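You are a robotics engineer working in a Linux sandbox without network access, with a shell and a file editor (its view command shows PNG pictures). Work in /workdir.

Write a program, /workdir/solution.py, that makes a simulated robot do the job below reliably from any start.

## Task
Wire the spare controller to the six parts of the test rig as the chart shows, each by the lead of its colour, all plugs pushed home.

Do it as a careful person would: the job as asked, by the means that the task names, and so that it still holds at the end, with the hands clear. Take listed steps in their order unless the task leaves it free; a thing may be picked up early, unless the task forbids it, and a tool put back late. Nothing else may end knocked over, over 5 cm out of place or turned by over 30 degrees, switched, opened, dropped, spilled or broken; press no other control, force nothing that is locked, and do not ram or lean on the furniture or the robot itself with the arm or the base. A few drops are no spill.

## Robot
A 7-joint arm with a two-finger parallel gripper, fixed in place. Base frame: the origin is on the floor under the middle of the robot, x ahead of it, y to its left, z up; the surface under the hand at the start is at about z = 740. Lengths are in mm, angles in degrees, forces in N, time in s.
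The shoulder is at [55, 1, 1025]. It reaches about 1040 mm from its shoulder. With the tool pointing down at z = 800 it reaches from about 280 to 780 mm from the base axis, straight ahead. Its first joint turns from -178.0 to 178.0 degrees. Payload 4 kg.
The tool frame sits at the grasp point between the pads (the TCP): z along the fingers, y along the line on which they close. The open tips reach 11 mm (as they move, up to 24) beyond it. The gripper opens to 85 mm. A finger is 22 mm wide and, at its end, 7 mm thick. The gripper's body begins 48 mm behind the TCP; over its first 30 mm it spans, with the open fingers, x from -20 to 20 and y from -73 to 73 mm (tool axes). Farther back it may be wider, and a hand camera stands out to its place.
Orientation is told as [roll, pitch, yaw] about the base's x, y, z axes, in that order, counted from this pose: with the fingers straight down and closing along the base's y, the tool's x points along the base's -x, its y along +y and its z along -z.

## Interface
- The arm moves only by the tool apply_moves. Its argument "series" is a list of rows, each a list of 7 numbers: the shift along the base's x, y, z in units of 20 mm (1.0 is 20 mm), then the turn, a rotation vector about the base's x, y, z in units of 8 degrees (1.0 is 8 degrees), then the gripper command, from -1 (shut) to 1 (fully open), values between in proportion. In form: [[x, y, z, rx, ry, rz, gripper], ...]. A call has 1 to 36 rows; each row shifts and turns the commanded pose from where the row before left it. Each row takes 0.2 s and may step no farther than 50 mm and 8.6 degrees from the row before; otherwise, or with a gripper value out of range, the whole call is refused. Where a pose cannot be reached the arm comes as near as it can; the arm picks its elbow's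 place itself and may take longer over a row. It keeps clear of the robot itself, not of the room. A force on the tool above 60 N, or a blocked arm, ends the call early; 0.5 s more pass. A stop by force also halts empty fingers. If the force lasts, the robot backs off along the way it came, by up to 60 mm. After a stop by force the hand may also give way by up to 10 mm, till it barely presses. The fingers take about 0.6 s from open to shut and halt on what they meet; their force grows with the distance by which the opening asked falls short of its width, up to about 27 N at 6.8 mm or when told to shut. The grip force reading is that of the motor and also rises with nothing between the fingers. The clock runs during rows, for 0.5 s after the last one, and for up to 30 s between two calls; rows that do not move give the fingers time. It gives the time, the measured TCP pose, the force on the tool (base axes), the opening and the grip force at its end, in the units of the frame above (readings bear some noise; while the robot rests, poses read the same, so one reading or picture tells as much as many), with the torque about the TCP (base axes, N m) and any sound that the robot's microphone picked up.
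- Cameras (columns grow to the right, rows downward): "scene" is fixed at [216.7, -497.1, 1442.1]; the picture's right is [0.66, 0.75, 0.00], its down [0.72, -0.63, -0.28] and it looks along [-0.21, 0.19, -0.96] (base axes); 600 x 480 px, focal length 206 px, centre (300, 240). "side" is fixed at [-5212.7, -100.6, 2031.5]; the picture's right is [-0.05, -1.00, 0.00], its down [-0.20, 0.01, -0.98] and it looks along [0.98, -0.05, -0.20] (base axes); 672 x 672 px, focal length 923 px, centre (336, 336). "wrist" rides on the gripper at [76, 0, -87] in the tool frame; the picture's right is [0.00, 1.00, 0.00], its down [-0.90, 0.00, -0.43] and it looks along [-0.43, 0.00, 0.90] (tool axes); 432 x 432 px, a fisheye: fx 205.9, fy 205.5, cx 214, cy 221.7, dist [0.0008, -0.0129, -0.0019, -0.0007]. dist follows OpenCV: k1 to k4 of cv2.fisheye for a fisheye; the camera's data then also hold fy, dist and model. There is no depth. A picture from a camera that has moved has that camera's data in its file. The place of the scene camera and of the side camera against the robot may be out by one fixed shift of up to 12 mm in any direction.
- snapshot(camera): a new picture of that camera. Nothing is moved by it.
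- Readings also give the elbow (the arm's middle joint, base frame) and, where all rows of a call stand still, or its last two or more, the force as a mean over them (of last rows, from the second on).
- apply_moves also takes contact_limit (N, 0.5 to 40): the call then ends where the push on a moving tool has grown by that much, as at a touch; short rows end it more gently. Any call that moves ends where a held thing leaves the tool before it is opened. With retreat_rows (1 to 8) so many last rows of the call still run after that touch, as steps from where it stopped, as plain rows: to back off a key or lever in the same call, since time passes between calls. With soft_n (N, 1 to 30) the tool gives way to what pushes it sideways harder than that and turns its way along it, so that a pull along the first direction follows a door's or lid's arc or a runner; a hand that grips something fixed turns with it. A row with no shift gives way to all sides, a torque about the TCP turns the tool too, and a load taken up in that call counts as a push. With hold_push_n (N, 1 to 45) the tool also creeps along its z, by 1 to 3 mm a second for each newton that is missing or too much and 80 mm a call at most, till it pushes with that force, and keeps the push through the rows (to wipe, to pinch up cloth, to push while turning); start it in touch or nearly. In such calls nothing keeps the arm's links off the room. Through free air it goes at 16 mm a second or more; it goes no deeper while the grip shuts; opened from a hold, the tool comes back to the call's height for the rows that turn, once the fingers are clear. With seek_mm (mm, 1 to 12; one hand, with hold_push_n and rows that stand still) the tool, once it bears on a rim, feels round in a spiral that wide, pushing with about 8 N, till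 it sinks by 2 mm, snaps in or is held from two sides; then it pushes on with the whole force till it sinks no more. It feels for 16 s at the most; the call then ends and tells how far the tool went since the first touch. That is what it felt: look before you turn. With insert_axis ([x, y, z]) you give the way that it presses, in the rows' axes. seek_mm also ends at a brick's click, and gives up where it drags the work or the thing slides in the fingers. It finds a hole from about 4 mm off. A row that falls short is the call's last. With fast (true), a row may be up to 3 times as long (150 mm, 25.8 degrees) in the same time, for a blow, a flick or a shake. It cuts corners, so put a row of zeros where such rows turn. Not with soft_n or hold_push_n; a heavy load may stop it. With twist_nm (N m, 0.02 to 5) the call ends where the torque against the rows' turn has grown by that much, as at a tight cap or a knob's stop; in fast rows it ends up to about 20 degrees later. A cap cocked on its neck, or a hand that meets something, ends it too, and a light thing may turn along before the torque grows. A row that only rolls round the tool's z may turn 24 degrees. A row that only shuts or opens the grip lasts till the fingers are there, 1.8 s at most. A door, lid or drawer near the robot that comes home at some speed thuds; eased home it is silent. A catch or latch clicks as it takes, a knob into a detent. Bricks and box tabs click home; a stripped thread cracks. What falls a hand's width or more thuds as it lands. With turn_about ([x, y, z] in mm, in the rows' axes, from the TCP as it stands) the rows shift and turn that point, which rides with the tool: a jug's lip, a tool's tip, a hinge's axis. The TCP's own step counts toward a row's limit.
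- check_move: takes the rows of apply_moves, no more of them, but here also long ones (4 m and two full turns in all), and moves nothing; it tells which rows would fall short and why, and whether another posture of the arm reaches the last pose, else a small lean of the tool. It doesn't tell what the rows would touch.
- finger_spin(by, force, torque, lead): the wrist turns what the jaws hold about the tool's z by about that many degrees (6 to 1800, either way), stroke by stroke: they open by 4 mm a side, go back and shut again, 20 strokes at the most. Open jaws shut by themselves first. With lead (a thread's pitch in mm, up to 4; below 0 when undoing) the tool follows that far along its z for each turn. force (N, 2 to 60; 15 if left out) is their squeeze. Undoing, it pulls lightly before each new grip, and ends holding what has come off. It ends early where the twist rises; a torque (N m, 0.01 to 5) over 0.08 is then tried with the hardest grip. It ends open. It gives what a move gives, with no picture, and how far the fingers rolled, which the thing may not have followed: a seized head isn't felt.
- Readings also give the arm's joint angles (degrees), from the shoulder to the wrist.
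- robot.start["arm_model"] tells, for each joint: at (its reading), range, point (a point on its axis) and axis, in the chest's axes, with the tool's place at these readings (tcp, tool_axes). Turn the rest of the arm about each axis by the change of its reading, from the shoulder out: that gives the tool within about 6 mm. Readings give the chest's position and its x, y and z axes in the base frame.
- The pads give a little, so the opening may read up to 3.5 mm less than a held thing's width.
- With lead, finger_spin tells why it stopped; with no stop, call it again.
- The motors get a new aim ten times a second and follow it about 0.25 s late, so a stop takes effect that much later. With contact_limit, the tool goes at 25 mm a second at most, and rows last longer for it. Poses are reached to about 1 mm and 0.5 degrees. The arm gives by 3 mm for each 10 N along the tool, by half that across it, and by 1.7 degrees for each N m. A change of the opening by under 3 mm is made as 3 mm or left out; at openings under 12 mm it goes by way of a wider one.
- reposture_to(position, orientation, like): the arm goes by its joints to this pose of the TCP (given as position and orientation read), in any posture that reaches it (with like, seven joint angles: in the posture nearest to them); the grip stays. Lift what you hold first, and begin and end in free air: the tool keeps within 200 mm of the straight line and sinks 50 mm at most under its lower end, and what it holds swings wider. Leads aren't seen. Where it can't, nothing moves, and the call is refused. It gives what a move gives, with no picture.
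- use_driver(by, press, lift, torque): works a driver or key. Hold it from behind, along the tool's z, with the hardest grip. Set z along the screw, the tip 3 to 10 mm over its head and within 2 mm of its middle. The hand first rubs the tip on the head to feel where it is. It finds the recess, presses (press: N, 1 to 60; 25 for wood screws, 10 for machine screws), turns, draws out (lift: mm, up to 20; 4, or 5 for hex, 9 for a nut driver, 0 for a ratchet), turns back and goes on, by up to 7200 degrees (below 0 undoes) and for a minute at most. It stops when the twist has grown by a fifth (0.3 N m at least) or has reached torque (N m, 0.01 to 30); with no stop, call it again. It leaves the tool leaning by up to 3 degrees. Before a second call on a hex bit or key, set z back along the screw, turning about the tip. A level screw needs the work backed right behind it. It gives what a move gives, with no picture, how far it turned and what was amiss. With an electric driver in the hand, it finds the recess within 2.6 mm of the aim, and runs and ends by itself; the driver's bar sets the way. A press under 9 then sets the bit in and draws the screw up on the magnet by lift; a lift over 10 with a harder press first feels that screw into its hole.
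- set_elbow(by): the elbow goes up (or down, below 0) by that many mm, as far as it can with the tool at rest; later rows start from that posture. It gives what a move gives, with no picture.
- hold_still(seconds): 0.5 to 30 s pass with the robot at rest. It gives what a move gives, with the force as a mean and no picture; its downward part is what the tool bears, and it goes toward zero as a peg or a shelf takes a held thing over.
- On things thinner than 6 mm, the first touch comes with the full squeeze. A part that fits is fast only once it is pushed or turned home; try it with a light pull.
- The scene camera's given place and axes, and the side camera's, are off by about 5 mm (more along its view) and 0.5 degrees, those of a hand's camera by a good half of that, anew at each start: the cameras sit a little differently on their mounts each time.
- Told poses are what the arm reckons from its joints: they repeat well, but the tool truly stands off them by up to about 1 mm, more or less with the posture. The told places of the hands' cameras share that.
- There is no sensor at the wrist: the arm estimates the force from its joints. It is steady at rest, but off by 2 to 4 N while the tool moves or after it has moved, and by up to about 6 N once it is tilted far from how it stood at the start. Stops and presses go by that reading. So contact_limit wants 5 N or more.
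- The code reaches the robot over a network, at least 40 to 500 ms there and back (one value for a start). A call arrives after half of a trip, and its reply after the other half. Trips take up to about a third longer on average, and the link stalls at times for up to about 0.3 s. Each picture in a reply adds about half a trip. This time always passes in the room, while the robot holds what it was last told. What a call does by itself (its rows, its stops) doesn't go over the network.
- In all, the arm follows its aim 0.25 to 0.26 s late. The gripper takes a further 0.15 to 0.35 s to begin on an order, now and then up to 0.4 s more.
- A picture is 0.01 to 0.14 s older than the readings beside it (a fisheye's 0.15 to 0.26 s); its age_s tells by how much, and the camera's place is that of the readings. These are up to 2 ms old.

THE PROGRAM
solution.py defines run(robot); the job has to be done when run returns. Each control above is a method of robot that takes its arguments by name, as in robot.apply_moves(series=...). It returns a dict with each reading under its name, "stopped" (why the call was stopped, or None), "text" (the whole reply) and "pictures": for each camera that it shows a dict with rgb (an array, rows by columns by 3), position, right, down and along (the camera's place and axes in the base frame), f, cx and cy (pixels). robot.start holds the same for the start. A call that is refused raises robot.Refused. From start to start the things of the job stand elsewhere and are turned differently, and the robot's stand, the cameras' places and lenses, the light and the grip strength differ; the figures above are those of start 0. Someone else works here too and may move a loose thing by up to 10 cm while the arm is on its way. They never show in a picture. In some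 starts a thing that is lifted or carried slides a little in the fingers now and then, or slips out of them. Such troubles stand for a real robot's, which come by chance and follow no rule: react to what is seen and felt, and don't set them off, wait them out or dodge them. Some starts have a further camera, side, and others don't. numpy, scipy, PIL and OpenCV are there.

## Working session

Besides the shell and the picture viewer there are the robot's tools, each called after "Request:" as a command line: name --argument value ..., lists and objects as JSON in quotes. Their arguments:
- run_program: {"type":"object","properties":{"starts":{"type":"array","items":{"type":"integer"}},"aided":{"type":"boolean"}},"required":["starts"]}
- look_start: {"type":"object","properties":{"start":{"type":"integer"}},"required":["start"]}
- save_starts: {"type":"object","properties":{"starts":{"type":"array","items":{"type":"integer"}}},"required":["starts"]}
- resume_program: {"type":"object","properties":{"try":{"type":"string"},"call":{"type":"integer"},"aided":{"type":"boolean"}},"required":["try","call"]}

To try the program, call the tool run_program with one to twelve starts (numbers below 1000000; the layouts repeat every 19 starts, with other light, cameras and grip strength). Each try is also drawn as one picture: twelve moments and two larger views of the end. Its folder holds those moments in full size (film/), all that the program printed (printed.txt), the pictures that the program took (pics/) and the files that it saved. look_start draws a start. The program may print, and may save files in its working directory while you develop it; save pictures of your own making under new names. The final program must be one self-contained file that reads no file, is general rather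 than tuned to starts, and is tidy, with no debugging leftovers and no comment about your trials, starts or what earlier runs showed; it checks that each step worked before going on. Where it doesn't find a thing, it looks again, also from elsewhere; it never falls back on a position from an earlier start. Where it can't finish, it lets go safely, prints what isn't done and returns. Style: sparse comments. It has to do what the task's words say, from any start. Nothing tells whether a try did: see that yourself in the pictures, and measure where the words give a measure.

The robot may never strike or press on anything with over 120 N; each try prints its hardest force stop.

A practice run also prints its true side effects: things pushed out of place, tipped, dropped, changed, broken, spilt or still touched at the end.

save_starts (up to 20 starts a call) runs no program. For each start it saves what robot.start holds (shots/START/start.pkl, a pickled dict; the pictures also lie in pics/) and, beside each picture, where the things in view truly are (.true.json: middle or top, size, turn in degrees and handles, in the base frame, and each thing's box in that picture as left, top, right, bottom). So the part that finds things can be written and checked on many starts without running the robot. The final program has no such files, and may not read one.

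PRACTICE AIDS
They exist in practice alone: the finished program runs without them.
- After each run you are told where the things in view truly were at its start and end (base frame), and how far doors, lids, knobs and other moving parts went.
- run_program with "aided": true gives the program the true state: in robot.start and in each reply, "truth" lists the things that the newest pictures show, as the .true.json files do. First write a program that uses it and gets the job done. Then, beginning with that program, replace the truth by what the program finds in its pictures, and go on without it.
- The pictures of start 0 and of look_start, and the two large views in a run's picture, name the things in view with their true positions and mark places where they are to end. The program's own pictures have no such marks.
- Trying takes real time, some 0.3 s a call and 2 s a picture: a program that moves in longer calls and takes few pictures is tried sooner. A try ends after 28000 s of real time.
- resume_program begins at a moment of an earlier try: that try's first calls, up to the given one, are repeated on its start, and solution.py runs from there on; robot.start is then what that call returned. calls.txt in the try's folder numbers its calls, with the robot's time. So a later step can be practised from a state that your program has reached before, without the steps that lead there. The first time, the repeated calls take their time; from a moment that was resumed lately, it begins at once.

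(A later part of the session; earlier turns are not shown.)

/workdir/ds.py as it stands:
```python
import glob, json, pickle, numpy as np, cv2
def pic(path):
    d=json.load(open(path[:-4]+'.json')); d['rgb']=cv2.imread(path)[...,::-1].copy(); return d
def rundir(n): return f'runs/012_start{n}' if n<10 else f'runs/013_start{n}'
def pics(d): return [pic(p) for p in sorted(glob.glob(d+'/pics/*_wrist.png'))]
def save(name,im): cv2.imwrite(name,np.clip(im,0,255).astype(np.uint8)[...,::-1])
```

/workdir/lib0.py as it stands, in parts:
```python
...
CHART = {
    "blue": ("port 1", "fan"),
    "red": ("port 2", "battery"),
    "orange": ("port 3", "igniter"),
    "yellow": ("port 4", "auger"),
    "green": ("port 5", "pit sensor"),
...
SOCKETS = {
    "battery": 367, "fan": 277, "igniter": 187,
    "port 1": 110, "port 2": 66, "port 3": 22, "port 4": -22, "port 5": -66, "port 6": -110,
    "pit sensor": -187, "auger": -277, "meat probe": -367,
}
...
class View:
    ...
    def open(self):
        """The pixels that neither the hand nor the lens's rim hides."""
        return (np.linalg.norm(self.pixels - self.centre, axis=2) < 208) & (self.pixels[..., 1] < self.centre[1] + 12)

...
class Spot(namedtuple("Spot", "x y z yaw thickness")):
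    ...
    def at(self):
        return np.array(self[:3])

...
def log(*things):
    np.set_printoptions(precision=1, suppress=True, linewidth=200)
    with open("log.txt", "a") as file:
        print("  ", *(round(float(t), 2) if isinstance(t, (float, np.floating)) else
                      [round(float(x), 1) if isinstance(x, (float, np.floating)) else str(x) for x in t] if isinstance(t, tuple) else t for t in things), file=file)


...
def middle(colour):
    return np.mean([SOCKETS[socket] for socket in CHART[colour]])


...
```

View /workdir/v/a.png

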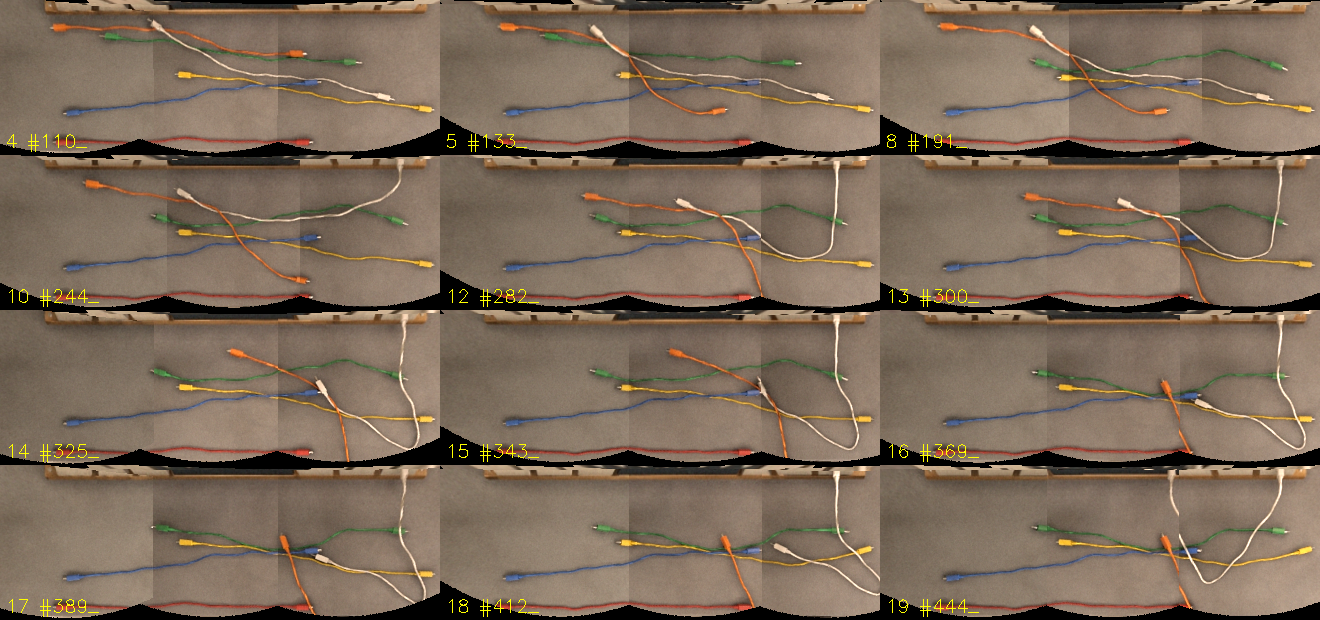

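```bash
cd /workdir; python3 sm.py runs/030_start101 | cut -c1-260; python3 sv.py runs/030_start101 "list(range(0,48,2))" 2.6
```

```text
rig [528.8 240.4 740. ] -0.14 mount [ 2.2  1.1  0.2 -0.2 -0.1  0.1] [12, 10, 7, 8] shoulder [-467. -238.  285.]
#0 57.3 orange igniter [orange [-65.1 391.1 6 ] 91.0 0.0] True | close [-65.6 391 6.4] 91.7 1.1] 0.0 | way False 0 | pinch 12.0 | hole igniter 0.0 [ 0 0.2 -0 ] | push [-0.1 -0.7 -0 ] True
#1 114.8 orange port 3 [orange [ -44.6 -212.4 6 ] -106.5 0.0] False | drag 70 at(-44.6 -212.4 6 -106.5 12 ) roll-20.0 to(-100.5 21 29.3) yaw 73.5>102.5 | pinch 12.0
#2 165.5 orange port 3 [orange [-91.5 0.5 6 ] -15.9 0.0] True | close [-92.7 1.5 7.2] -16.5 -0.0] 0.0 | way False 616 | way True 624 | TROUBLE Blocked(there is no room for the fingers) None []
#3 196.3 orange port 3 [orange [-91.8 1.1 6 ] -16.3 0.0] False | drag 17 at(-91.8 1.1 6 -16.3 12 ) roll0.0 to(-191.8 3.2 29.3) yaw -16.3>-4.9 | pinch 12.0
#4 234.8 orange port 3 [orange [-176.9 -9.3 6 ] -8.1 0.0] True | close [-176.9 -9.3 7 ] -8.3 1.7] 0.01 | way False 472 | way True 680 | TROUBLE Blocked(there is no room for the fingers) None []
#5 269.4 orange port 3 [orange [-176.4 -9.6 6 ] -8.7 0.0] False | drag 18 at(-176.4 -9.6 6 -8.7 12 ) roll0.0 to(-223.2 27.9 29.3) yaw -8.7>-25.7 | pinch 12.0
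#6 315.9 orange port 3 [orange [-221.6 25.8 6 ] -7.4 0.0] True | close [-222.2 25.5 6.8] -7.5 0.3] 0.01 | way False 0 | pinch 12.7 | hole port 3 0.0 [ 0.2 0.7 -0 ] | push [-0.2 -0.9 -2.2] True
#7 372.4 white meat probe [white [-110.6 -393.2 6 ] -94.5 0.0] True | close [-109.8 -392 7.6] -95.8 3.4] 0.06 | way False 0 | pinch 12.0 | hole meat probe 0.0 [ 1 0.7 -0 ] | push [ 0.5 -0.8 0.1] True
#8 429.7 white port 6 [white [-85 111 6] 75.5 0.0] False fenced | drag 102 at(-112 -22.1 2 75 4 ) roll0.0 to(-141.8 -179.3 29.3) yaw 75.0>75.0 | pinch 3.1
#9 477.7 white port 6 [white [-112.3 -49 6 ] 75.9 0.0] True | close [-112.5 -48.7 5.9] 76.3 3.4] 0.04 | way False 0 | pinch 12.0 | hole port 6 0.0 [ 0.4 0.7 -0 ] | push [-0.4 -0.7 -0.1] True
#10 536.3 green port 5 [green [-128.8 200.3 6 ] 86.1 0.0] True | close [-129.3 200.5 7.2] 86.8 3.0] 0.0 | way False 4240 | way True 4024 | TROUBLE Blocked(there is no room for the fingers) None []
#11 572.3 green pit sensor [green [-206.3 -339.2 6 ] -111.7 0.0] True | close [-205.8 -339.4 6.8] -111.9 1.8] 0.06 | way False 464 | way True 176 | pinch 12.0 | hole pit sensor 0.0 [ 0.5 0.7 -0 ] | push [-0.9 -0.9 -0.2] True
#12 628.8 green port 5 [green [-128.1 249.8 6 ] 103.2 0.0] True | close [-128.5 250.2 6.6] 104.3 1.9] 0.0 | way False 544 | way True 408 | TROUBLE Blocked(there is no room for the fingers) None []
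#13 661.7 green port 5 [green [-127.6 249.3 6 ] 102.9 0.0] False | drag 67 at(-113.5 186.2 2 99.4 4 ) roll0.0 to(-96 108.2 29.3) yaw 99.4>99.4 | pinch 6.5 | TROUBLE Blocked(the fingers shut to 6.5 mm) None []
#14 697.9 green port 5 [green [-125.4 252.4 6 ] 103.9 0.0] True | close [-125.8 251.6 6.8] 104.5 2.0] 0.0 | way False 296 | way True 224 | pinch 12.0 | hole port 5 0.0 [ 0.5 0.4 -0 ] | push [-1.3 -0.3 -0.7] True | POP
  checks port5:0.75 port6:0.56 pitse:0.74 meatp:-0.02 port3:0.04
#14 846.4 check igniter | pinch 0.0 | TROUBLE Blocked(the fingers shut to 0.0 mm) None []
#15 866.7 orange igniter [orange [-28.9 25.7 6 ] 5.3 0.0] True | close [-28.1 25.6 4.6] 6.5 3.4] 1.0 | TROUBLE Blocked(the plug is not to be seen there) None []
#16 894.8 orange igniter None False hidden [orange] | drag 231 at(-177.9 -22.7 2 -170.8 4 ) roll0.0 to(-81.1 -47.8 29.3) yaw -170.8>-158.6 | pinch 3.1
#17 957.8 orange igniter [orange [-286.4 -177.3 6 ] -122.0 0.0] True | close [-286.4 -177.1 11.4] -122.5 -1.3] 1.0 | TROUBLE Blocked(the plug is not to be seen there) None []
#18 1006.9 orange igniter None False hidden [orange] | drag 601 at(-165.3 -43 2 -174.7 4 ) roll0.0 to(-88.7 -19.7 29.3) yaw -174.7>-161.8 | pinch 2.9
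#19 1059.8 orange igniter [orange [-301.1 -114.1 6 ] -155.4 0.0] True | close [-292 -117.9 15.4] -153.9 -6.5] 1.0 | TROUBLE Blocked(the plug is not to be seen there) None []
#20 1108.1 orange igniter [orange [-300.1 -120.9 6 ] -155.4 0.0] False | drag 159 at(-263.3 -103.4 2 -156.5 4 ) roll-8.0 to(-197.5 -3 29.3) yaw 23.5>48.0 | pinch 1.9
#21 1154.8 orange igniter None False hidden [orange] | drag 527 at(-234.3 -58.4 2 -176.4 4 ) roll0.0 to(-91.2 -130 29.3) yaw -176.4>-157.4 | pinch 1.9 | TROUBLE Stuck(the hand met something) None []
#22 1213.5 orange igniter [orange [-20 -18.8 6 ] -52.0 0.0] False | rake [-37.6 18.8 2 ] [[-35.7 18.8 24.7] 0.0 40.0 0.0] | down [-6.1 1.1 14.2] [-6.2 0.2 4.7] | raked [-64.6 0.3 13.5] [-1 0.7 1.8] | POP
#22 1233.2 check port 3 | pinch 0.0 | TROUBLE Blocked(the fingers shut to 0.0 mm) None []
  checks port5:-0.25 port6:0.66 pitse:0.35 meatp:0.58
#23 1346.0 blue fan [blue [-142.5 317.1 6 ] 87.6 0.0] True | close [-143.3 316.3 6.8] 88.1 1.5] 0.0 | way False 0 | pinch 12.0 | hole fan 0.0 [-0.1 0.3 -0 ] | push [-1.3 -0.3 0.4] True
#24 1395.7 blue port 1 [blue [-209.9 -201.3 6 ] -96.8 0.0] False fenced | drag 122 at(-168.8 -16.5 2 -112 4 ) roll0.0 to(-174.1 203.5 29.3) yaw -112.0>-101.8 | pinch 3.1
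#25 1447.2 blue port 1 [blue [-189.2 6.5 6 ] -95.1 0.0] True hidden [orange] | close [-188.7 7.2 6.6] -95.5 1.6] 0.0 | way False 0 | pinch 12.0 | hole port 1 0.0 [-0.1 0.4 -0 ] | push [-0.3 -0.6 -0.3] True
#26 1499.9 orange port 3 [orange [-308.2 -95.4 6 ] 157.4 0.0] True | close [-306.4 -84.8 12.4] 139.4 -6.4] 1.0 | TROUBLE Blocked(the plug is not to be seen there) None []
#27 1548.7 red battery [red [-237.2 320.3 6 ] 65.8 0.0] True hidden [orange] | close [-237.1 320.2 6.6] 65.8 0.2] 0.01 | way False 0 | pinch 13.2 | hole battery 6.0 [-0.3 0.2 -0 ] | push [-0.2 -0.6 -0.2] True
#28 1596.8 red port 2 [red [-300.6 -66.3 6 ] -109.6 0.0] True hidden [orange] | close [-299.7 -66.2 7.1] -110.8 0.0] 0.0 | way False 1024 | way True 536 | TROUBLE Blocked(there is no room for the fingers) None []
#29 1647.9 red port 2 [red [-300.3 -65.7 6 ] -109.6 0.0] False hidden [orange] | drag 72 at(-258.4 45.8 2 -114.4 4 ) roll0.0 to(-150 134.3 29.3) yaw -114.4>-134.8 | pinch 2.4
#30 1698.6 red port 2 [red [-242.3 -14.9 6 ] -108.4 0.0] True hidden [orange] | close [-241.7 -14.9 6.6] -108.4 0.8] 0.0 | way False 0 | pinch 12.0 | hole port 2 0.0 [ 0 0.3 -0 ] | push [-0.5 -0.5 -0.1] True
#31 1761.1 yellow port 4 [yellow [-282.4 267.1 6 ] 88.2 0.0] True hidden [orange] | close [-282.9 265.9 6.5] 87.2 0.9] 0.0 | way False 0 | pinch 12.0 | hole port 4 0.0 [-0.1 0.5 -0 ] | push [-0.4 -0.5 0.3] True
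#32 1817.2 yellow auger [yellow [-221.1 -324.7 6 ] -59.3 0.0] False hidden [orange] | drag 78 at(-243.7 -290.6 2 -55.4 4 ) roll-8.0 to(-226.9 -151.6 29.3) yaw -55.4>-94.0 | pinch 3.1
#33 1864.1 yellow auger [yellow [-213.3 -189.5 6 ] -66.7 0.0] True hidden [orange] | close [-213.6 -189.4 6.8] -67.4 2.1] 0.01 | way False 272 | way True None | TROUBLE Blocked(there is no room for the fingers) None []
#34 1898.5 yellow auger [yellow [-214 -189.6 6 ] -67.8 0.0] False hidden [orange] | drag 101 at(-284.1 -65.8 2 -53.7 4 ) roll-8.0 to(-146.8 16.3 29.3) yaw -53.7>-107.0 | pinch 1.9
#35 1946.2 yellow auger [yellow [-255.8 -96.2 6 ] -88.6 0.0] True hidden [orange] | close [-255.2 -96.2 7.1] -89.2 -0.3] 0.01 | way False 3784 | way True 2184 | TROUBLE Blocked(there is no room for the fingers) None []
#36 1982.9 yellow auger [yellow [-255.5 -95.6 6 ] -89.3 0.0] False hidden [orange] | drag 105 at(-253.1 0.8 2 -91.7 4 ) roll0.0 to(-190 102.9 29.3) yaw -91.7>-112.8 | pinch 2.4
#37 2029.2 yellow auger [yellow [-227.9 12.4 6 ] -112.3 0.0] True hidden [orange] | close [-227.7 12.1 6.6] -112.0 1.0] 0.0 | way False 0 | pinch 12.0 | hole auger 0.0 [ 1.1 0.8 -0 ] | push [-0.2 -0.5 -0.1] True
#38 2090.2 orange igniter [orange [-174.2 -93.4 6 ] -40.2 0.0] True hidden [orange] | close [-173.8 -92.8 7.1] -41.7 0.0] 0.01 | way False 536 | way True 696 | pinch 12.0 | hole igniter 0.0 [ 1.2 0.2 -0 ] | push [-11.9 0.1 -0.1] False | STOP 2138.5 stopped in 
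#39 2153.5 orange port 3 None False hidden [orange] | drag 102 at(-292.3 16.3 2 -170.3 4 ) roll0.0 to(-94.1 -119.1 29.3) yaw -170.3>-206.6 | pinch 1.9
#40 2221.9 orange port 3 None False hidden [orange] | drag 94 at(-295.8 -44.4 2 155 4 ) roll0.0 to(-141.6 112.5 29.3) yaw -25.0>41.6 | pinch 1.9
#41 2266.8 orange port 3 [orange [-259.6 71.4 6 ] -172.6 0.0] True | close [-259.5 70.6 6.1] -171.7 0.5] 0.0 | way False 0 | pinch 12.0 | hole port 3 0.0 [ 0.1 0.5 -0 ] | push [-0.5 -0.8 0.1] True
  checks port4:0.65 port5:1.06 port6:0.16 pitse:1.04 auger:0.76 meatp:0.88 port2:-0.56 port1:-0.57 ignit:1.15 fan:0.13 batte:1.12Traceback (most recent call last):
  File "/workdir/sv.py", line 18, in <module>
    for p in G[k]:
             ~^^^
IndexError: list index out of range
```

View /workdir/v/a.png

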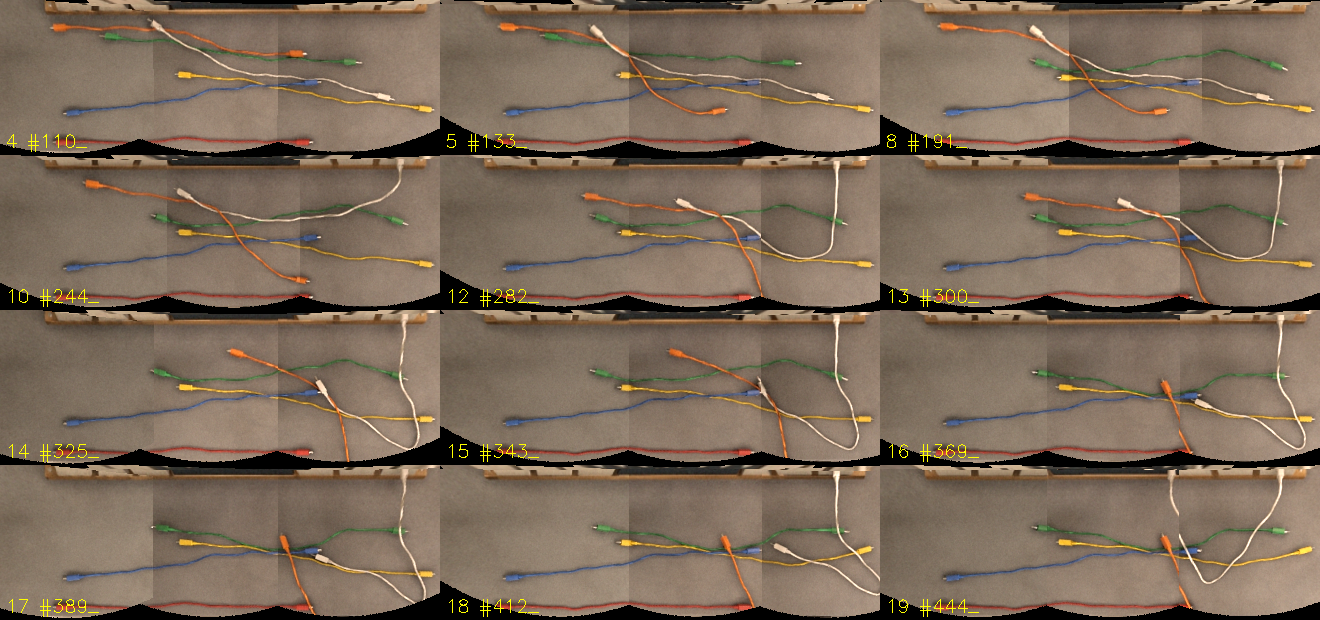

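```bash
cd /workdir; python3 sv.py runs/030_start101 "[1,2,6,7,10,11,12,14,15,16,17,18,19,20,21,22,23,26,38,39,40]" 2.2; grep -n -A14 "T 2090" runs/030_start101/log.txt | cut -c1-250; grep -n -A14 "T 697.9" runs/030_start101/log.txt | cut -c1-250
```

```text
319:T 2090.2 orange igniter ['orange', '[-174.2  -93.4    6. ]', -40.2, 0.0] True  hidden ['orange']
320-   close ['orange', '[-173.8  -92.8    7.1]', -41.7, 0.0] 0.01
321-   settled ['orange', '[-173.2  -93.3    6. ]', -41.4, 0.0]
322-   way False 536
323-   way True 696
324-   pinch 12.0 41.4 [0.5 0.9 0.1] [0.1 1.3 2.8]
325-   nose [-18.4  -0.9  28.2] ['[-180.1  -85.9   30.5]', -41.6, 10.1, 0.0]
326-   hole igniter 0.0 [ 1.2  0.2 -0. ]
327-   push [-11.9   0.1  -0.1] [-3.7 -0.2  0.7] False
328-   STOP 2138.5 stopped in row 4: it sank and bears again, or is held from two sides; the commanded pose is now the measured one
329-   seek [  7.2 186.2  37.7] 0.5 ['snap'] stopped in row 4: it sank and bears agai
330-   
331-T 2153.5 orange port 3 None False  hidden ['orange']
332-   drag plan 102 [-292.3   16.3    2.  -170.3    4. ] ['[-292.3   16.3   24.6]', -170.3, 0.0, 0.0] ['[ -94.1 -119.1   29.3]', -206.6, 0.0, 0.0] [-221.1  -57.9    6. ]
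333-   drag at [ 0.7 -3.9  0. ] 0.0
103:T 697.9 green port 5 ['green', '[-125.4  252.4    6. ]', 103.9, 0.0] True  hidden []
104-   close ['green', '[-125.8  251.6    6.8]', 104.5, 2.0] 0.0
105-   settled ['green', '[-125.9  252.1    6. ]', 104.4, 0.0]
106-   way False 296
107-   way True 224
108-   pinch 12.0 41.9 [ 0.1 -0.1 -0. ] [0.3 2.9 1.4]
109-   nose [-16.6  -0.3  27.6] ['[-124.2  244.1   30.3]', 104.5, 10.1, -0.1]
110-   hole port 5 0.0 [ 0.5  0.4 -0. ]
111-   push [-1.3 -0.3 -0.7] [-3.3 -0.3  2.1] True
112-   POP
113-   
114-T 737.7 check port 5
115-   pinch 12.0 41.5 [0.5 0.2 1.2] [-0.3  0.9  2.4]
116-   press 0.75 [-3.   0.4  1.4] []
117-   pinch 12.0 41.4 [-0.   0.  -0.5] [-1.8  0.2  2. ]
```

View /workdir/v/a.png

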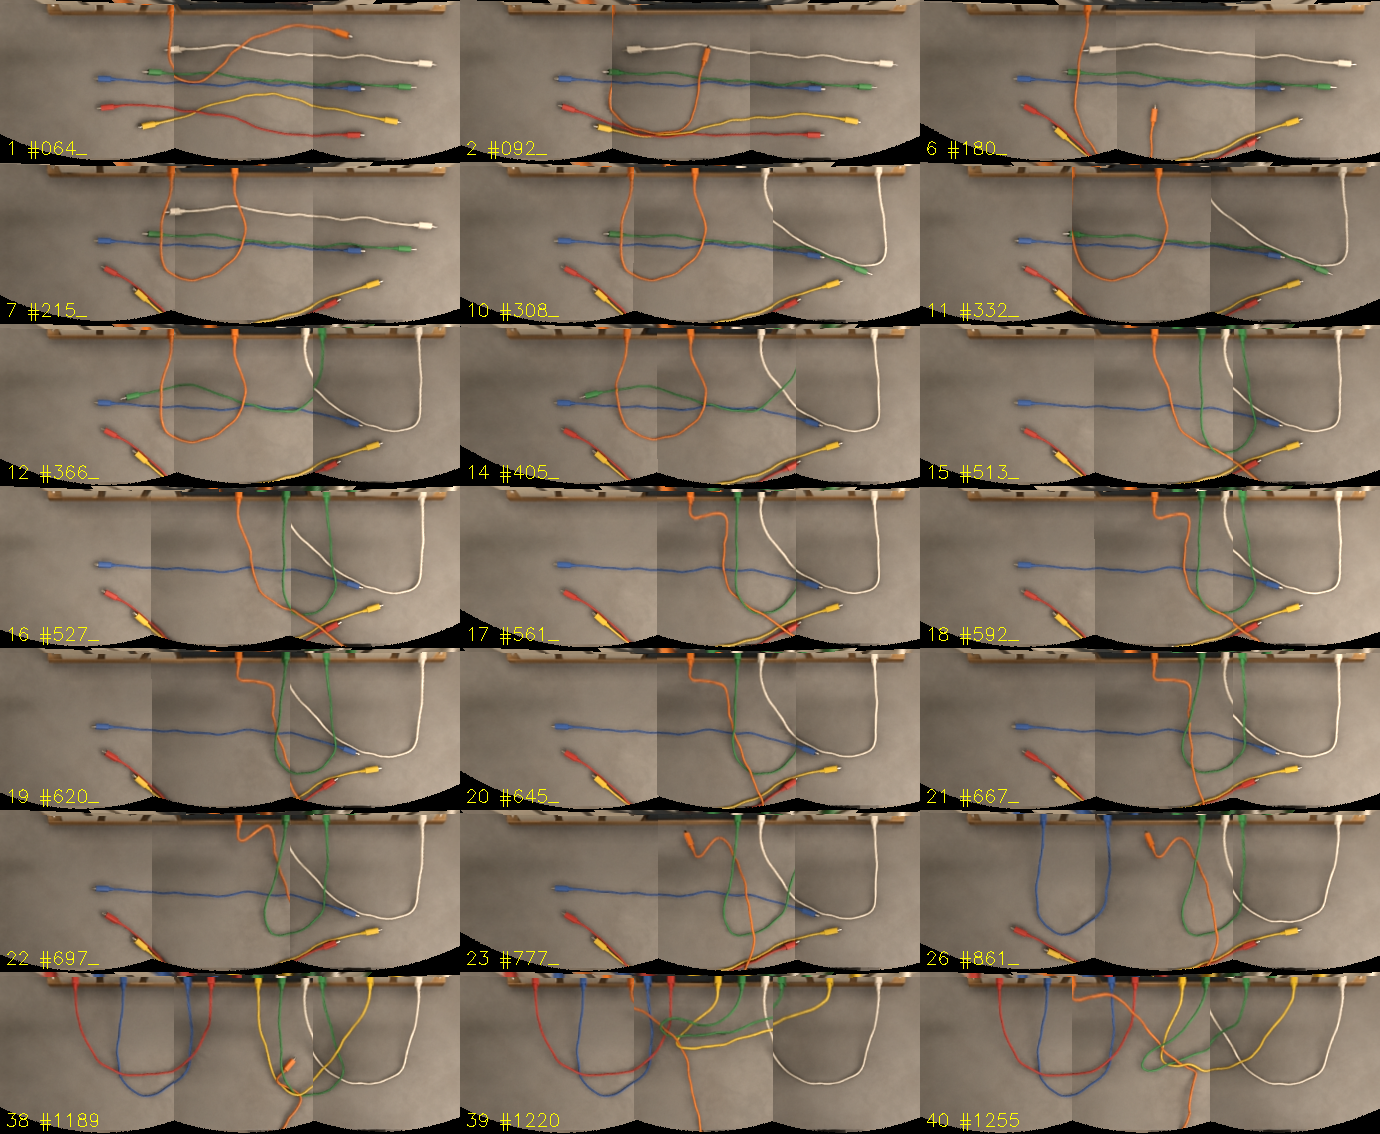

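```bash
cd /workdir; cat > pops.py <<'EOF'
import glob,re,sys
for d in sorted(glob.glob('runs/02[1467]_*')+glob.glob('runs/03*')):
    try: t=open(d+'/log.txt').read()
    except: continue
    steps=re.split(r'\nT ',t)[1:]
    for i,s in enumerate(steps):
        if 'POP' in s:
            L=s.strip().split('\n')
            lost=[x.split('\n')[0].split('check ')[1] for x in steps[i+1:i+14] if ' check ' in x.split('\n')[0] and ('shut to 0' in x or "'snap'" in x)]
            print(d[5:],re.sub(r'\s+',' ',L[0])[:110],'|',[l.split()[0] for l in L[1:] if l.strip()],lost)
EOF
python3 pops.py; cat > links.py <<'EOF'
import glob,re,sys
from lib0 import *
from collections import Counter
C=Counter()
for d in sorted(glob.glob('runs/02[1467]_*')+glob.glob('runs/03*')):
    try: t=open(d+'/log.txt').read()
    except: continue
    steps=re.split(r'\nT ',t)[1:]
    filled=set()
    for i,s in enumerate(steps):
        h=s.split('\n')[0]
        m=re.match(r"(\S+) (\w+) ([a-z 0-9]+?) \['\w+', '\[(.*?)\]'",h)
        if not m or 'nose' not in s: continue
        col,sock=m[2],m[3]; at=np.array(m[4].split(),float)
        fin=[c for c in CHART if set(CHART[c])<=filled and c!=col]
        y0=SOCKETS[sock]
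        for o in fin:
            lo,hi=sorted(SOCKETS[k] for k in CHART[o])
            anch=[SOCKETS[k] for k in CHART[col] if k in filled]
            side=np.sign(middle(o)-middle(col))
            far=(at[1]-hi if side>0 else lo-at[1])
            if anch and far>-(hi-lo) and np.sign(middle(o))!=np.sign(middle(col)):
                print(d[5:],m[1],col,sock,at[:2],'over',o,'beyond' if far>0 else 'inside',round(far),'POP' if 'POP' in s else '', 'carry failed' if 'carry failed' in s else '')
        if 'TROUBLE' not in s: filled.add(sock)
EOF
python3 links.py | awk '{print}' | head -90
```

```text
024_start55 496.3 blue port 1 ['blue', '[-112.9 1.5 6. ]', -65.9, 0.0] True hidden [] | ['close', 'way', 'pinch', 'nose', 'hole', 'push', 'POP'] ['igniter']
030_start101 697.9 green port 5 ['green', '[-125.4 252.4 6. ]', 103.9, 0.0] True hidden [] | ['close', 'settled', 'way', 'way', 'pinch', 'nose', 'hole', 'push', 'POP'] ['igniter']
030_start101 1213.5 orange igniter ['orange', '[-20. -18.8 6. ]', -52.0, 0.0] False hidden [] | ['rake', 'down', 'raked', 'POP'] ['port 3']
030_start107 1257.0 green port 5 ['green', '[-158. 179.2 6. ]', 41.7, 0.0] True hidden [] | ['close', 'settled', 'way', 'pinch', 'nose', 'hole', 'push', 'POP'] ['port 1', 'battery']
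021_start21 929.0 green port 5 [-155.8   37.6] over orange inside -149  carry failed
021_start21 991.5 green port 5 [-154.9   40.7] over orange inside -146  carry failed
021_start21 1062.2 green port 5 [-152.8   43. ] over orange inside -144  carry failed
021_start21 1130.0 green port 5 [-150.1   44. ] over orange inside -143  carry failed
021_start21 1197.0 green port 5 [-149.7   44.5] over orange inside -142  carry failed
021_start21 1262.3 green port 5 [-148.6   46.8] over orange inside -140  carry failed
021_start21 1328.0 green port 5 [-148.9   47.7] over orange inside -139  carry failed
021_start21 1392.2 green port 5 [-149.8   47.8] over orange inside -139  carry failed
021_start21 1454.4 green port 5 [-149.9   49.6] over orange inside -137  carry failed
021_start21 1510.2 green port 5 [-149.5   51.5] over orange inside -136  
021_start24 847.4 red port 2 [-274.9  -66.6] over yellow inside -210  
021_start24 847.4 red port 2 [-274.9  -66.6] over green inside -120  
021_start28 714.2 yellow port 4 [-209.5   61.8] over orange inside -125  
021_start33 1015.6 yellow port 4 [-178.8  105.7] over orange inside -81  
021_start34 229.5 orange port 3 [-238.6 -273.8] over green beyond 87  
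021_start35 465.7 green port 5 [-128.7   56.2] over orange inside -131  
021_start35 583.0 white port 6 [-185.    44.5] over orange inside -142  
021_start35 664.0 red port 2 [-241.4  -78.9] over green inside -108  
021_start35 806.7 yellow port 4 [-215.4   82.4] over red inside -285  
021_start35 806.7 yellow port 4 [-215.4   82.4] over orange inside -105  
024_start41 521.1 blue port 1 [-211.   -74.9] over green inside -112  
024_start43 889.4 red port 2 [-275.6  -66.1] over yellow inside -211  
024_start43 889.4 red port 2 [-275.6  -66.1] over green inside -121  
024_start45 477.2 white port 6 [-204.3   31.7] over orange inside -155  
024_start52 716.8 blue port 1 [-170.3  -93.2] over green inside -94  
024_start55 944.2 red port 2 [-283.2  -63.6] over yellow inside -213  
024_start56 674.8 yellow port 4 [-244.   142.1] over blue inside -135  
024_start56 674.8 yellow port 4 [-244.   142.1] over orange inside -45  
026_start59 638.3 blue port 1 [-204.4 -114.5] over white inside -252  
026_start61 224.5 green port 5 [-54.   60.1] over orange inside -127  
026_start63 617.8 blue port 1 [-188.1  -72.9] over green inside -114  
026_start68 359.2 green port 5 [-105.6  167.1] over orange inside -20  
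026_start73 490.0 green port 5 [-120.6   64. ] over orange inside -123  
026_start73 599.4 white port 6 [-220.2  103.2] over orange inside -84  
026_start73 717.4 red port 2 [-242.2  -78.2] over green inside -109  
026_start74 770.6 red port 2 [-280.   -64.9] over yellow inside -212  
026_start93 399.6 green port 5 [-113.6   24. ] over orange inside -163  
026_start93 709.4 red port 2 [-280.5  -63.9] over yellow inside -213  
027_start81 584.6 white port 6 [-172.8  114.7] over blue inside -162  
027_start81 584.6 white port 6 [-172.8  114.7] over orange inside -72  
027_start81 884.3 red port 2 [-276.8  -66.8] over yellow inside -210  
027_start81 884.3 red port 2 [-276.8  -66.8] over green inside -120  
027_start83 560.6 white port 6 [-221.1   29.4] over orange inside -158  
027_start88 738.2 white port 6 [-163.    32.1] over orange inside -155  
027_start88 931.4 yellow port 4 [-212.4   64.8] over orange inside -122  
027_start91 749.8 red port 2 [-237.   -79.1] over green inside -108  
030_start100 1016.1 red port 2 [-274.1  -66.4] over yellow inside -211  
030_start100 1016.1 red port 2 [-274.1  -66.4] over green inside -121  
030_start101 697.9 green port 5 [-125.4  252.4] over orange beyond 65 POP 
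030_start101 2090.2 orange igniter [-174.2  -93.4] over yellow inside -184  
030_start101 2090.2 orange igniter [-174.2  -93.4] over green inside -94  
030_start104 856.1 red port 2 [-249.2  -90.1] over green inside -97  
030_start106 510.5 yellow port 4 [-171.1   75.6] over orange inside -111  
030_start106 777.1 white port 6 [-258.5   67.7] over red inside -299  
030_start106 777.1 white port 6 [-258.5   67.7] over orange inside -119  
030_start107 1074.8 yellow port 4 [-223.3   80.2] over orange inside -107  
030_start109 1196.6 blue port 1 [-249.1  -33.9] over yellow inside -243  
030_start128 1010.3 yellow port 4 [-164.1   89.2] over orange inside -98  
030_start90 981.8 blue port 1 [-162.6  -95. ] over green inside -92  
030_start90 1149.2 yellow port 4 [-146.9   61.2] over orange inside -126  
030_start95 683.7 white port 6 [-244.8   66.8] over orange inside -120  
```

```bash
cd /workdir; python3 sm.py runs/030_start107 | cut -c1-235; python3 sv.py runs/030_start107 "list(range(0,30,1))" 3.0
```

```text
rig [ 339.5 -530.9  740. ] -90.14 mount [ 5.3  0.6  2.4 -0.2  0.1  0.1] [12, 10, 6, 7] shoulder [-527. -275.  285.]
#0 52.7 orange igniter [orange [-59.5 290.3 6 ] 74.3 0.0] True | close [-60.9 290.1 7.5] 75.3 2.7] 0.0 | way False 0 | pinch 12.0 | hole igniter 0.0 [ 0 0.6 -0 ] | push [-1.8 -0.1 -0 ] True
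#1 93.7 orange port 3 [orange [ -23.3 -263.2 6 ] -86.3 0.0] False | drag 169 at(-91.9 -5.7 2 -58 4 ) roll0.0 to(-180.5 301.8 29.3) yaw -58.0>-58.0 | pinch 2.9
#2 141.1 orange port 3 [orange [-52.4 63.3 6 ] -61.7 0.0] True | close [-51.1 62.7 5.3] -61.3 2.2] 0.01 | way False 1112 | way True None | TROUBLE Blocked(there is no room for the fingers) None []
#3 167.1 orange port 3 [orange [-52.5 63.1 6 ] -62.0 0.0] False | drag 61 at(-88.2 116.4 2 -54.5 4 ) roll0.0 to(-167.7 55.8 29.3) yaw -54.5>8.6 | pinch 2.9
#4 200.9 orange port 3 [orange [-103.5 55.1 6 ] 4.4 0.0] True | close [-103.6 55 6.5] 3.2 0.5] 0.01 | way False 8 | pinch 12.0 | hole port 3 0.0 [ 0.5 0.6 -0 ] | push [-2.3 -0.2 -0.2] True
#5 242.2 blue port 1 [blue [ -63.9 -335.3 6 ] -91.2 0.0] True | close [ -63.3 -335.1 6.9] -91.1 0.8] 0.0 | way False 0 | pinch 12.0 | hole port 1 0.0 [ 0.6 0.9 -0 ] | push [-2.7 0.1 -0.6] True
#6 290.9 blue fan [blue [-11.4 355.6 6 ] 73.3 0.0] False | drag 70 at(-56.6 254.6 2 55.8 4 ) roll-8.0 to(-216.2 244 29.3) yaw 55.8>11.7 | pinch 2.0
#7 330.6 blue fan [blue [-77.8 292.9 6 ] 7.0 0.0] True | close [-77 293.3 6.4] 6.3 -1.9] 0.01 | way False 0 | pinch 13.7 | hole fan 0.0 [ 0.2 0.5 -0 ] | push [-1.9 -0.4 -0.7] True
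#8 375.3 green pit sensor [green [-141.6 -311.9 6 ] -90.3 0.0] True | close [-141.1 -313.4 6.6] -90.8 1.2] 1.0 | TROUBLE Blocked(the plug is not to be seen there) None []
#9 406.9 green pit sensor [green [-142.3 -313.6 6 ] -90.3 0.0] False | drag 17 at(-142.3 -313.6 6 -90.3 12 ) roll0.0 to(-142 -253.6 29.3) yaw -90.3>-90.3 | pinch 12.0
#10 444.2 green pit sensor [green [-140.7 -256.4 6 ] -88.5 0.0] True | close [-140.2 -257.7 6.4] -89.1 1.2] 1.0 | TROUBLE Blocked(the plug is not to be seen there) None []
#11 478.2 green pit sensor [green [-140.5 -256.9 6 ] -88.7 0.0] False | drag 32 at(-142.3 -216 2 -88.2 4 ) roll0.0 to(-146.2 -156.1 29.3) yaw -88.2>-88.2 | pinch 2.3
#12 513.2 green pit sensor [green [-142.7 -198 6 ] -86.4 0.0] True | close [-142.4 -198.3 6.7] -87.2 1.1] 1.0 | TROUBLE Blocked(the plug is not to be seen there) None []
#13 543.7 green pit sensor [green [-142.5 -196.3 6 ] -86.1 0.0] False | drag 45 at(-147.3 -139.7 2 -85.5 4 ) roll0.0 to(-207 -145.8 29.3) yaw -85.5>-41.4 | pinch 3.2
#14 578.9 white meat probe [white [-201.4 -230.3 6 ] -92.1 0.0] True | close [-201.2 -231 7.1] -92.0 3.2] 0.03 | way False 0 | pinch 12.0 | hole meat probe 0.0 [ 1.7 0.6 -0 ] | push [-1.8 -0.3 -0.2] True
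#15 631.8 white port 6 [white [-191.7 117 6 ] 86.3 0.0] False fenced | drag 194 at(-170.2 -96.6 2 105.4 4 ) roll0.0 to(-240.3 -262.4 29.3) yaw 105.4>88.7 | pinch 2.9
#16 679.2 white port 6 [white [-217.5 -50.6 6 ] 81.4 0.0] True hidden [green] | close [-218.1 -50.1 6.4] 81.5 2.6] 0.04 | way False 1392 | way True 616 | TROUBLE Blocked(there is no room for the fingers) None []
#17 714.7 white port 6 [white [-217.2 -49.4 6 ] 81.3 0.0] False | drag 125 at(-268.7 -264.5 2 86.3 4 ) roll0.0 to(-139.3 -389.6 29.3) yaw -93.7>-62.8 | pinch 2.9
#18 756.6 white port 6 [white [-231.3 -186.1 6 ] 109.7 0.0] False | drag 57 at(-218.3 -224.7 2 107.5 4 ) roll0.0 to(-141.9 -201.1 29.3) yaw -72.5>-17.8 | pinch 3.2
#19 791.8 white port 6 [white [-174.2 -168.9 6 ] 138.8 0.0] True | close [-174.3 -169.5 6.1] 137.9 0.4] 0.07 | way False 336 | way True None | TROUBLE Blocked(there is no room for the fingers) None []
#20 832.4 white port 6 [white [-172.8 -169.5 6 ] 136.6 0.0] False | drag 51 at(-138.8 -204.6 2 130.2 4 ) roll0.0 to(-80 -192.7 29.3) yaw -49.8>-17.3 | pinch 3.2
#21 868.0 white port 6 [white [-120.7 -153.4 6 ] 139.3 0.0] True | close [-120.9 -153.4 6 ] 138.8 0.4] 0.1 | way False 8 | pinch 13.3 | hole port 6 0.0 [ 0.6 0.7 -0 ] | push [-5.3 -0.7 0.4] False | rock 0 [ 8.7 -110.3 43.3] 11.8 [-21.8
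#22 933.9 green pit sensor [green [ -65 -346.1 6 ] -98.6 0.0] True | close [ -64.7 -346.5 6.5] -99.7 0.3] 1.0 | TROUBLE Blocked(the plug is not to be seen there) None []
#23 963.1 yellow port 4 [yellow [-236.9 153.2 6 ] 96.5 0.0] True | close [-238 152.5 6.8] 96.3 0.9] 0.01 | way False 1584 | way True 968 | TROUBLE Blocked(there is no room for the fingers) None []
#24 993.3 yellow auger [yellow [-245.5 -397.6 6 ] -91.3 0.0] True | close [-244.9 -398.8 6.4] -90.9 0.4] 0.01 | way False 0 | pinch 12.0 | hole auger 0.0 [ 1.2 0.9 -0 ] | push [-2.5 -0.3 -0.4] True
#25 1037.4 yellow port 4 [yellow [-235 155.7 6 ] 104.8 0.0] False | drag 43 at(-226.8 107.6 2 93.9 4 ) roll0.0 to(-221 27.9 29.3) yaw 93.9>93.9 | pinch 2.9
#26 1074.8 yellow port 4 [yellow [-223.3 80.2 6 ] 92.2 0.0] True | close [-224.1 79.6 6.9] 92.3 1.0] 0.01 | way False 0 | pinch 12.0 | hole port 4 0.0 [ 0.8 0.7 -0 ] | push [-1.7 -0.4 -0.3] True
#27 1123.0 green pit sensor [green [ -65.1 -346.3 6 ] -99.0 0.0] False | drag 98 at(-65.1 -346.3 6 -99 12 ) roll-8.0 to(-108.1 -234.2 29.3) yaw 81.0>105.5 | pinch 12.3
#28 1166.0 red port 2 [red [-277.2 -220.8 6 ] -94.1 0.0] True | close [-276.4 -221.9 6.4] -93.1 0.9] 0.0 | way False 0 | pinch 12.0 | hole port 2 0.0 [-0 0.6 -0 ] | push [-2.2 -0.3 0.2] True
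#29 1212.6 red battery [red [-237.4 405.1 6 ] 59.4 0.0] True | close [-238.2 404.4 6.4] 59.0 1.5] 0.0 | way False 0 | pinch 12.0 | hole battery 18.0 [-0 0.9 -0 ] | push [-2.4 -0.4 -0.3] True
#30 1257.0 green port 5 [green [-158 179.2 6 ] 41.7 0.0] True | close [-157.9 179.8 6.8] 42.0 1.7] 0.0 | way False 0 | pinch 12.0 | hole port 5 0.0 [ 1 0.5 -0 ] | push [-2.4 0 -0.9] True | POP
  checks port5:0.92 port4:0.11 port3:0.9 port2:2.29
#30 1373.7 check port 1 | pinch 0.0 | TROUBLE Blocked(the fingers shut to 0.0 mm) None []
  checks ignit:0.5 fan:2.28
#30 1425.2 check battery | pinch 0.0 | TROUBLE Blocked(the fingers shut to 0.0 mm) None []
  checks port6:-0.07 auger:1.04 meatp:0.06
#31 1512.1 blue port 1 None False hidden [blue] | drag 145 at(-184.5 79 2 -88.5 4 ) roll0.0 to(-107.3 99.9 29.3) yaw -88.5>-108.7 | pinch 3.2
#32 1546.8 blue port 1 [blue [-152.5 146.2 6 ] 88.2 0.0] True | close [-153.3 145.4 7.2] 88.1 -0.4] 0.01 | way False 0 | pinch 12.7 | hole port 1 0.0 [ 0.5 0.6 -0 ] | push [-1.8 -0.7 -0.9] True
#33 1592.2 green pit sensor [green [ -76 -265.9 6 ] -55.4 0.0] True | close [ -76.4 -265.9 6.8] -56.3 1.7] 0.03 | way False 944 | way True 1264 | TROUBLE Blocked(there is no room for the fingers) None []
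#34 1614.5 green pit sensor [green [ -77.3 -265.7 6 ] -55.9 0.0] False | drag 60 at(-132 -177 2 -67.8 4 ) roll0.0 to(-236.8 -118.5 29.3) yaw -67.8>-47.6 | pinch 3.2
#35 1655.6 red battery [red [-143.5 189.1 6 ] 18.6 0.0] True | close [-143 189.8 7.2] 19.1 3.1] 0.0 | way False 2136 | way True 1504 | TROUBLE Blocked(there is no room for the fingers) None []
#36 1677.3 green pit sensor [green [-150.7 -188.3 6 ] -30.5 0.0] True | close [-150.8 -188.4 7 ] -30.7 0.9] 0.01 | way False 0 | pinch 12.7 | hole pit sensor 0.0 [ 0.9 1 -0 ] | push [-2.5 -0.8 -1 ] True
#37 1717.0 red battery [red [-143.5 188.6 6 ] 16.5 0.0] False | drag 93 at(-228.2 132.2 2 47.4 4 ) roll0.0 to(-165.1 54.6 29.3) yaw 47.4>95.2 | pinch 2.3
#38 1749.4 red battery [red [-137.9 153.4 6 ] 19.7 0.0] True | close [-138.3 153.3 7.2] 18.8 2.1] 0.0 | way False 0 | pinch 12.0 | hole battery 18.0 [-0 0.9 -0 ] | push [-1.8 -0.5 -0.4] True
  checks fan:0.87 ignit:0.2 port1:-0.31 port2:0.19 port3:-0.4 port4:0.51 port5:-0.08 port6:0.33 pitse:0.82 auger:1.34 meatp:0.96
```

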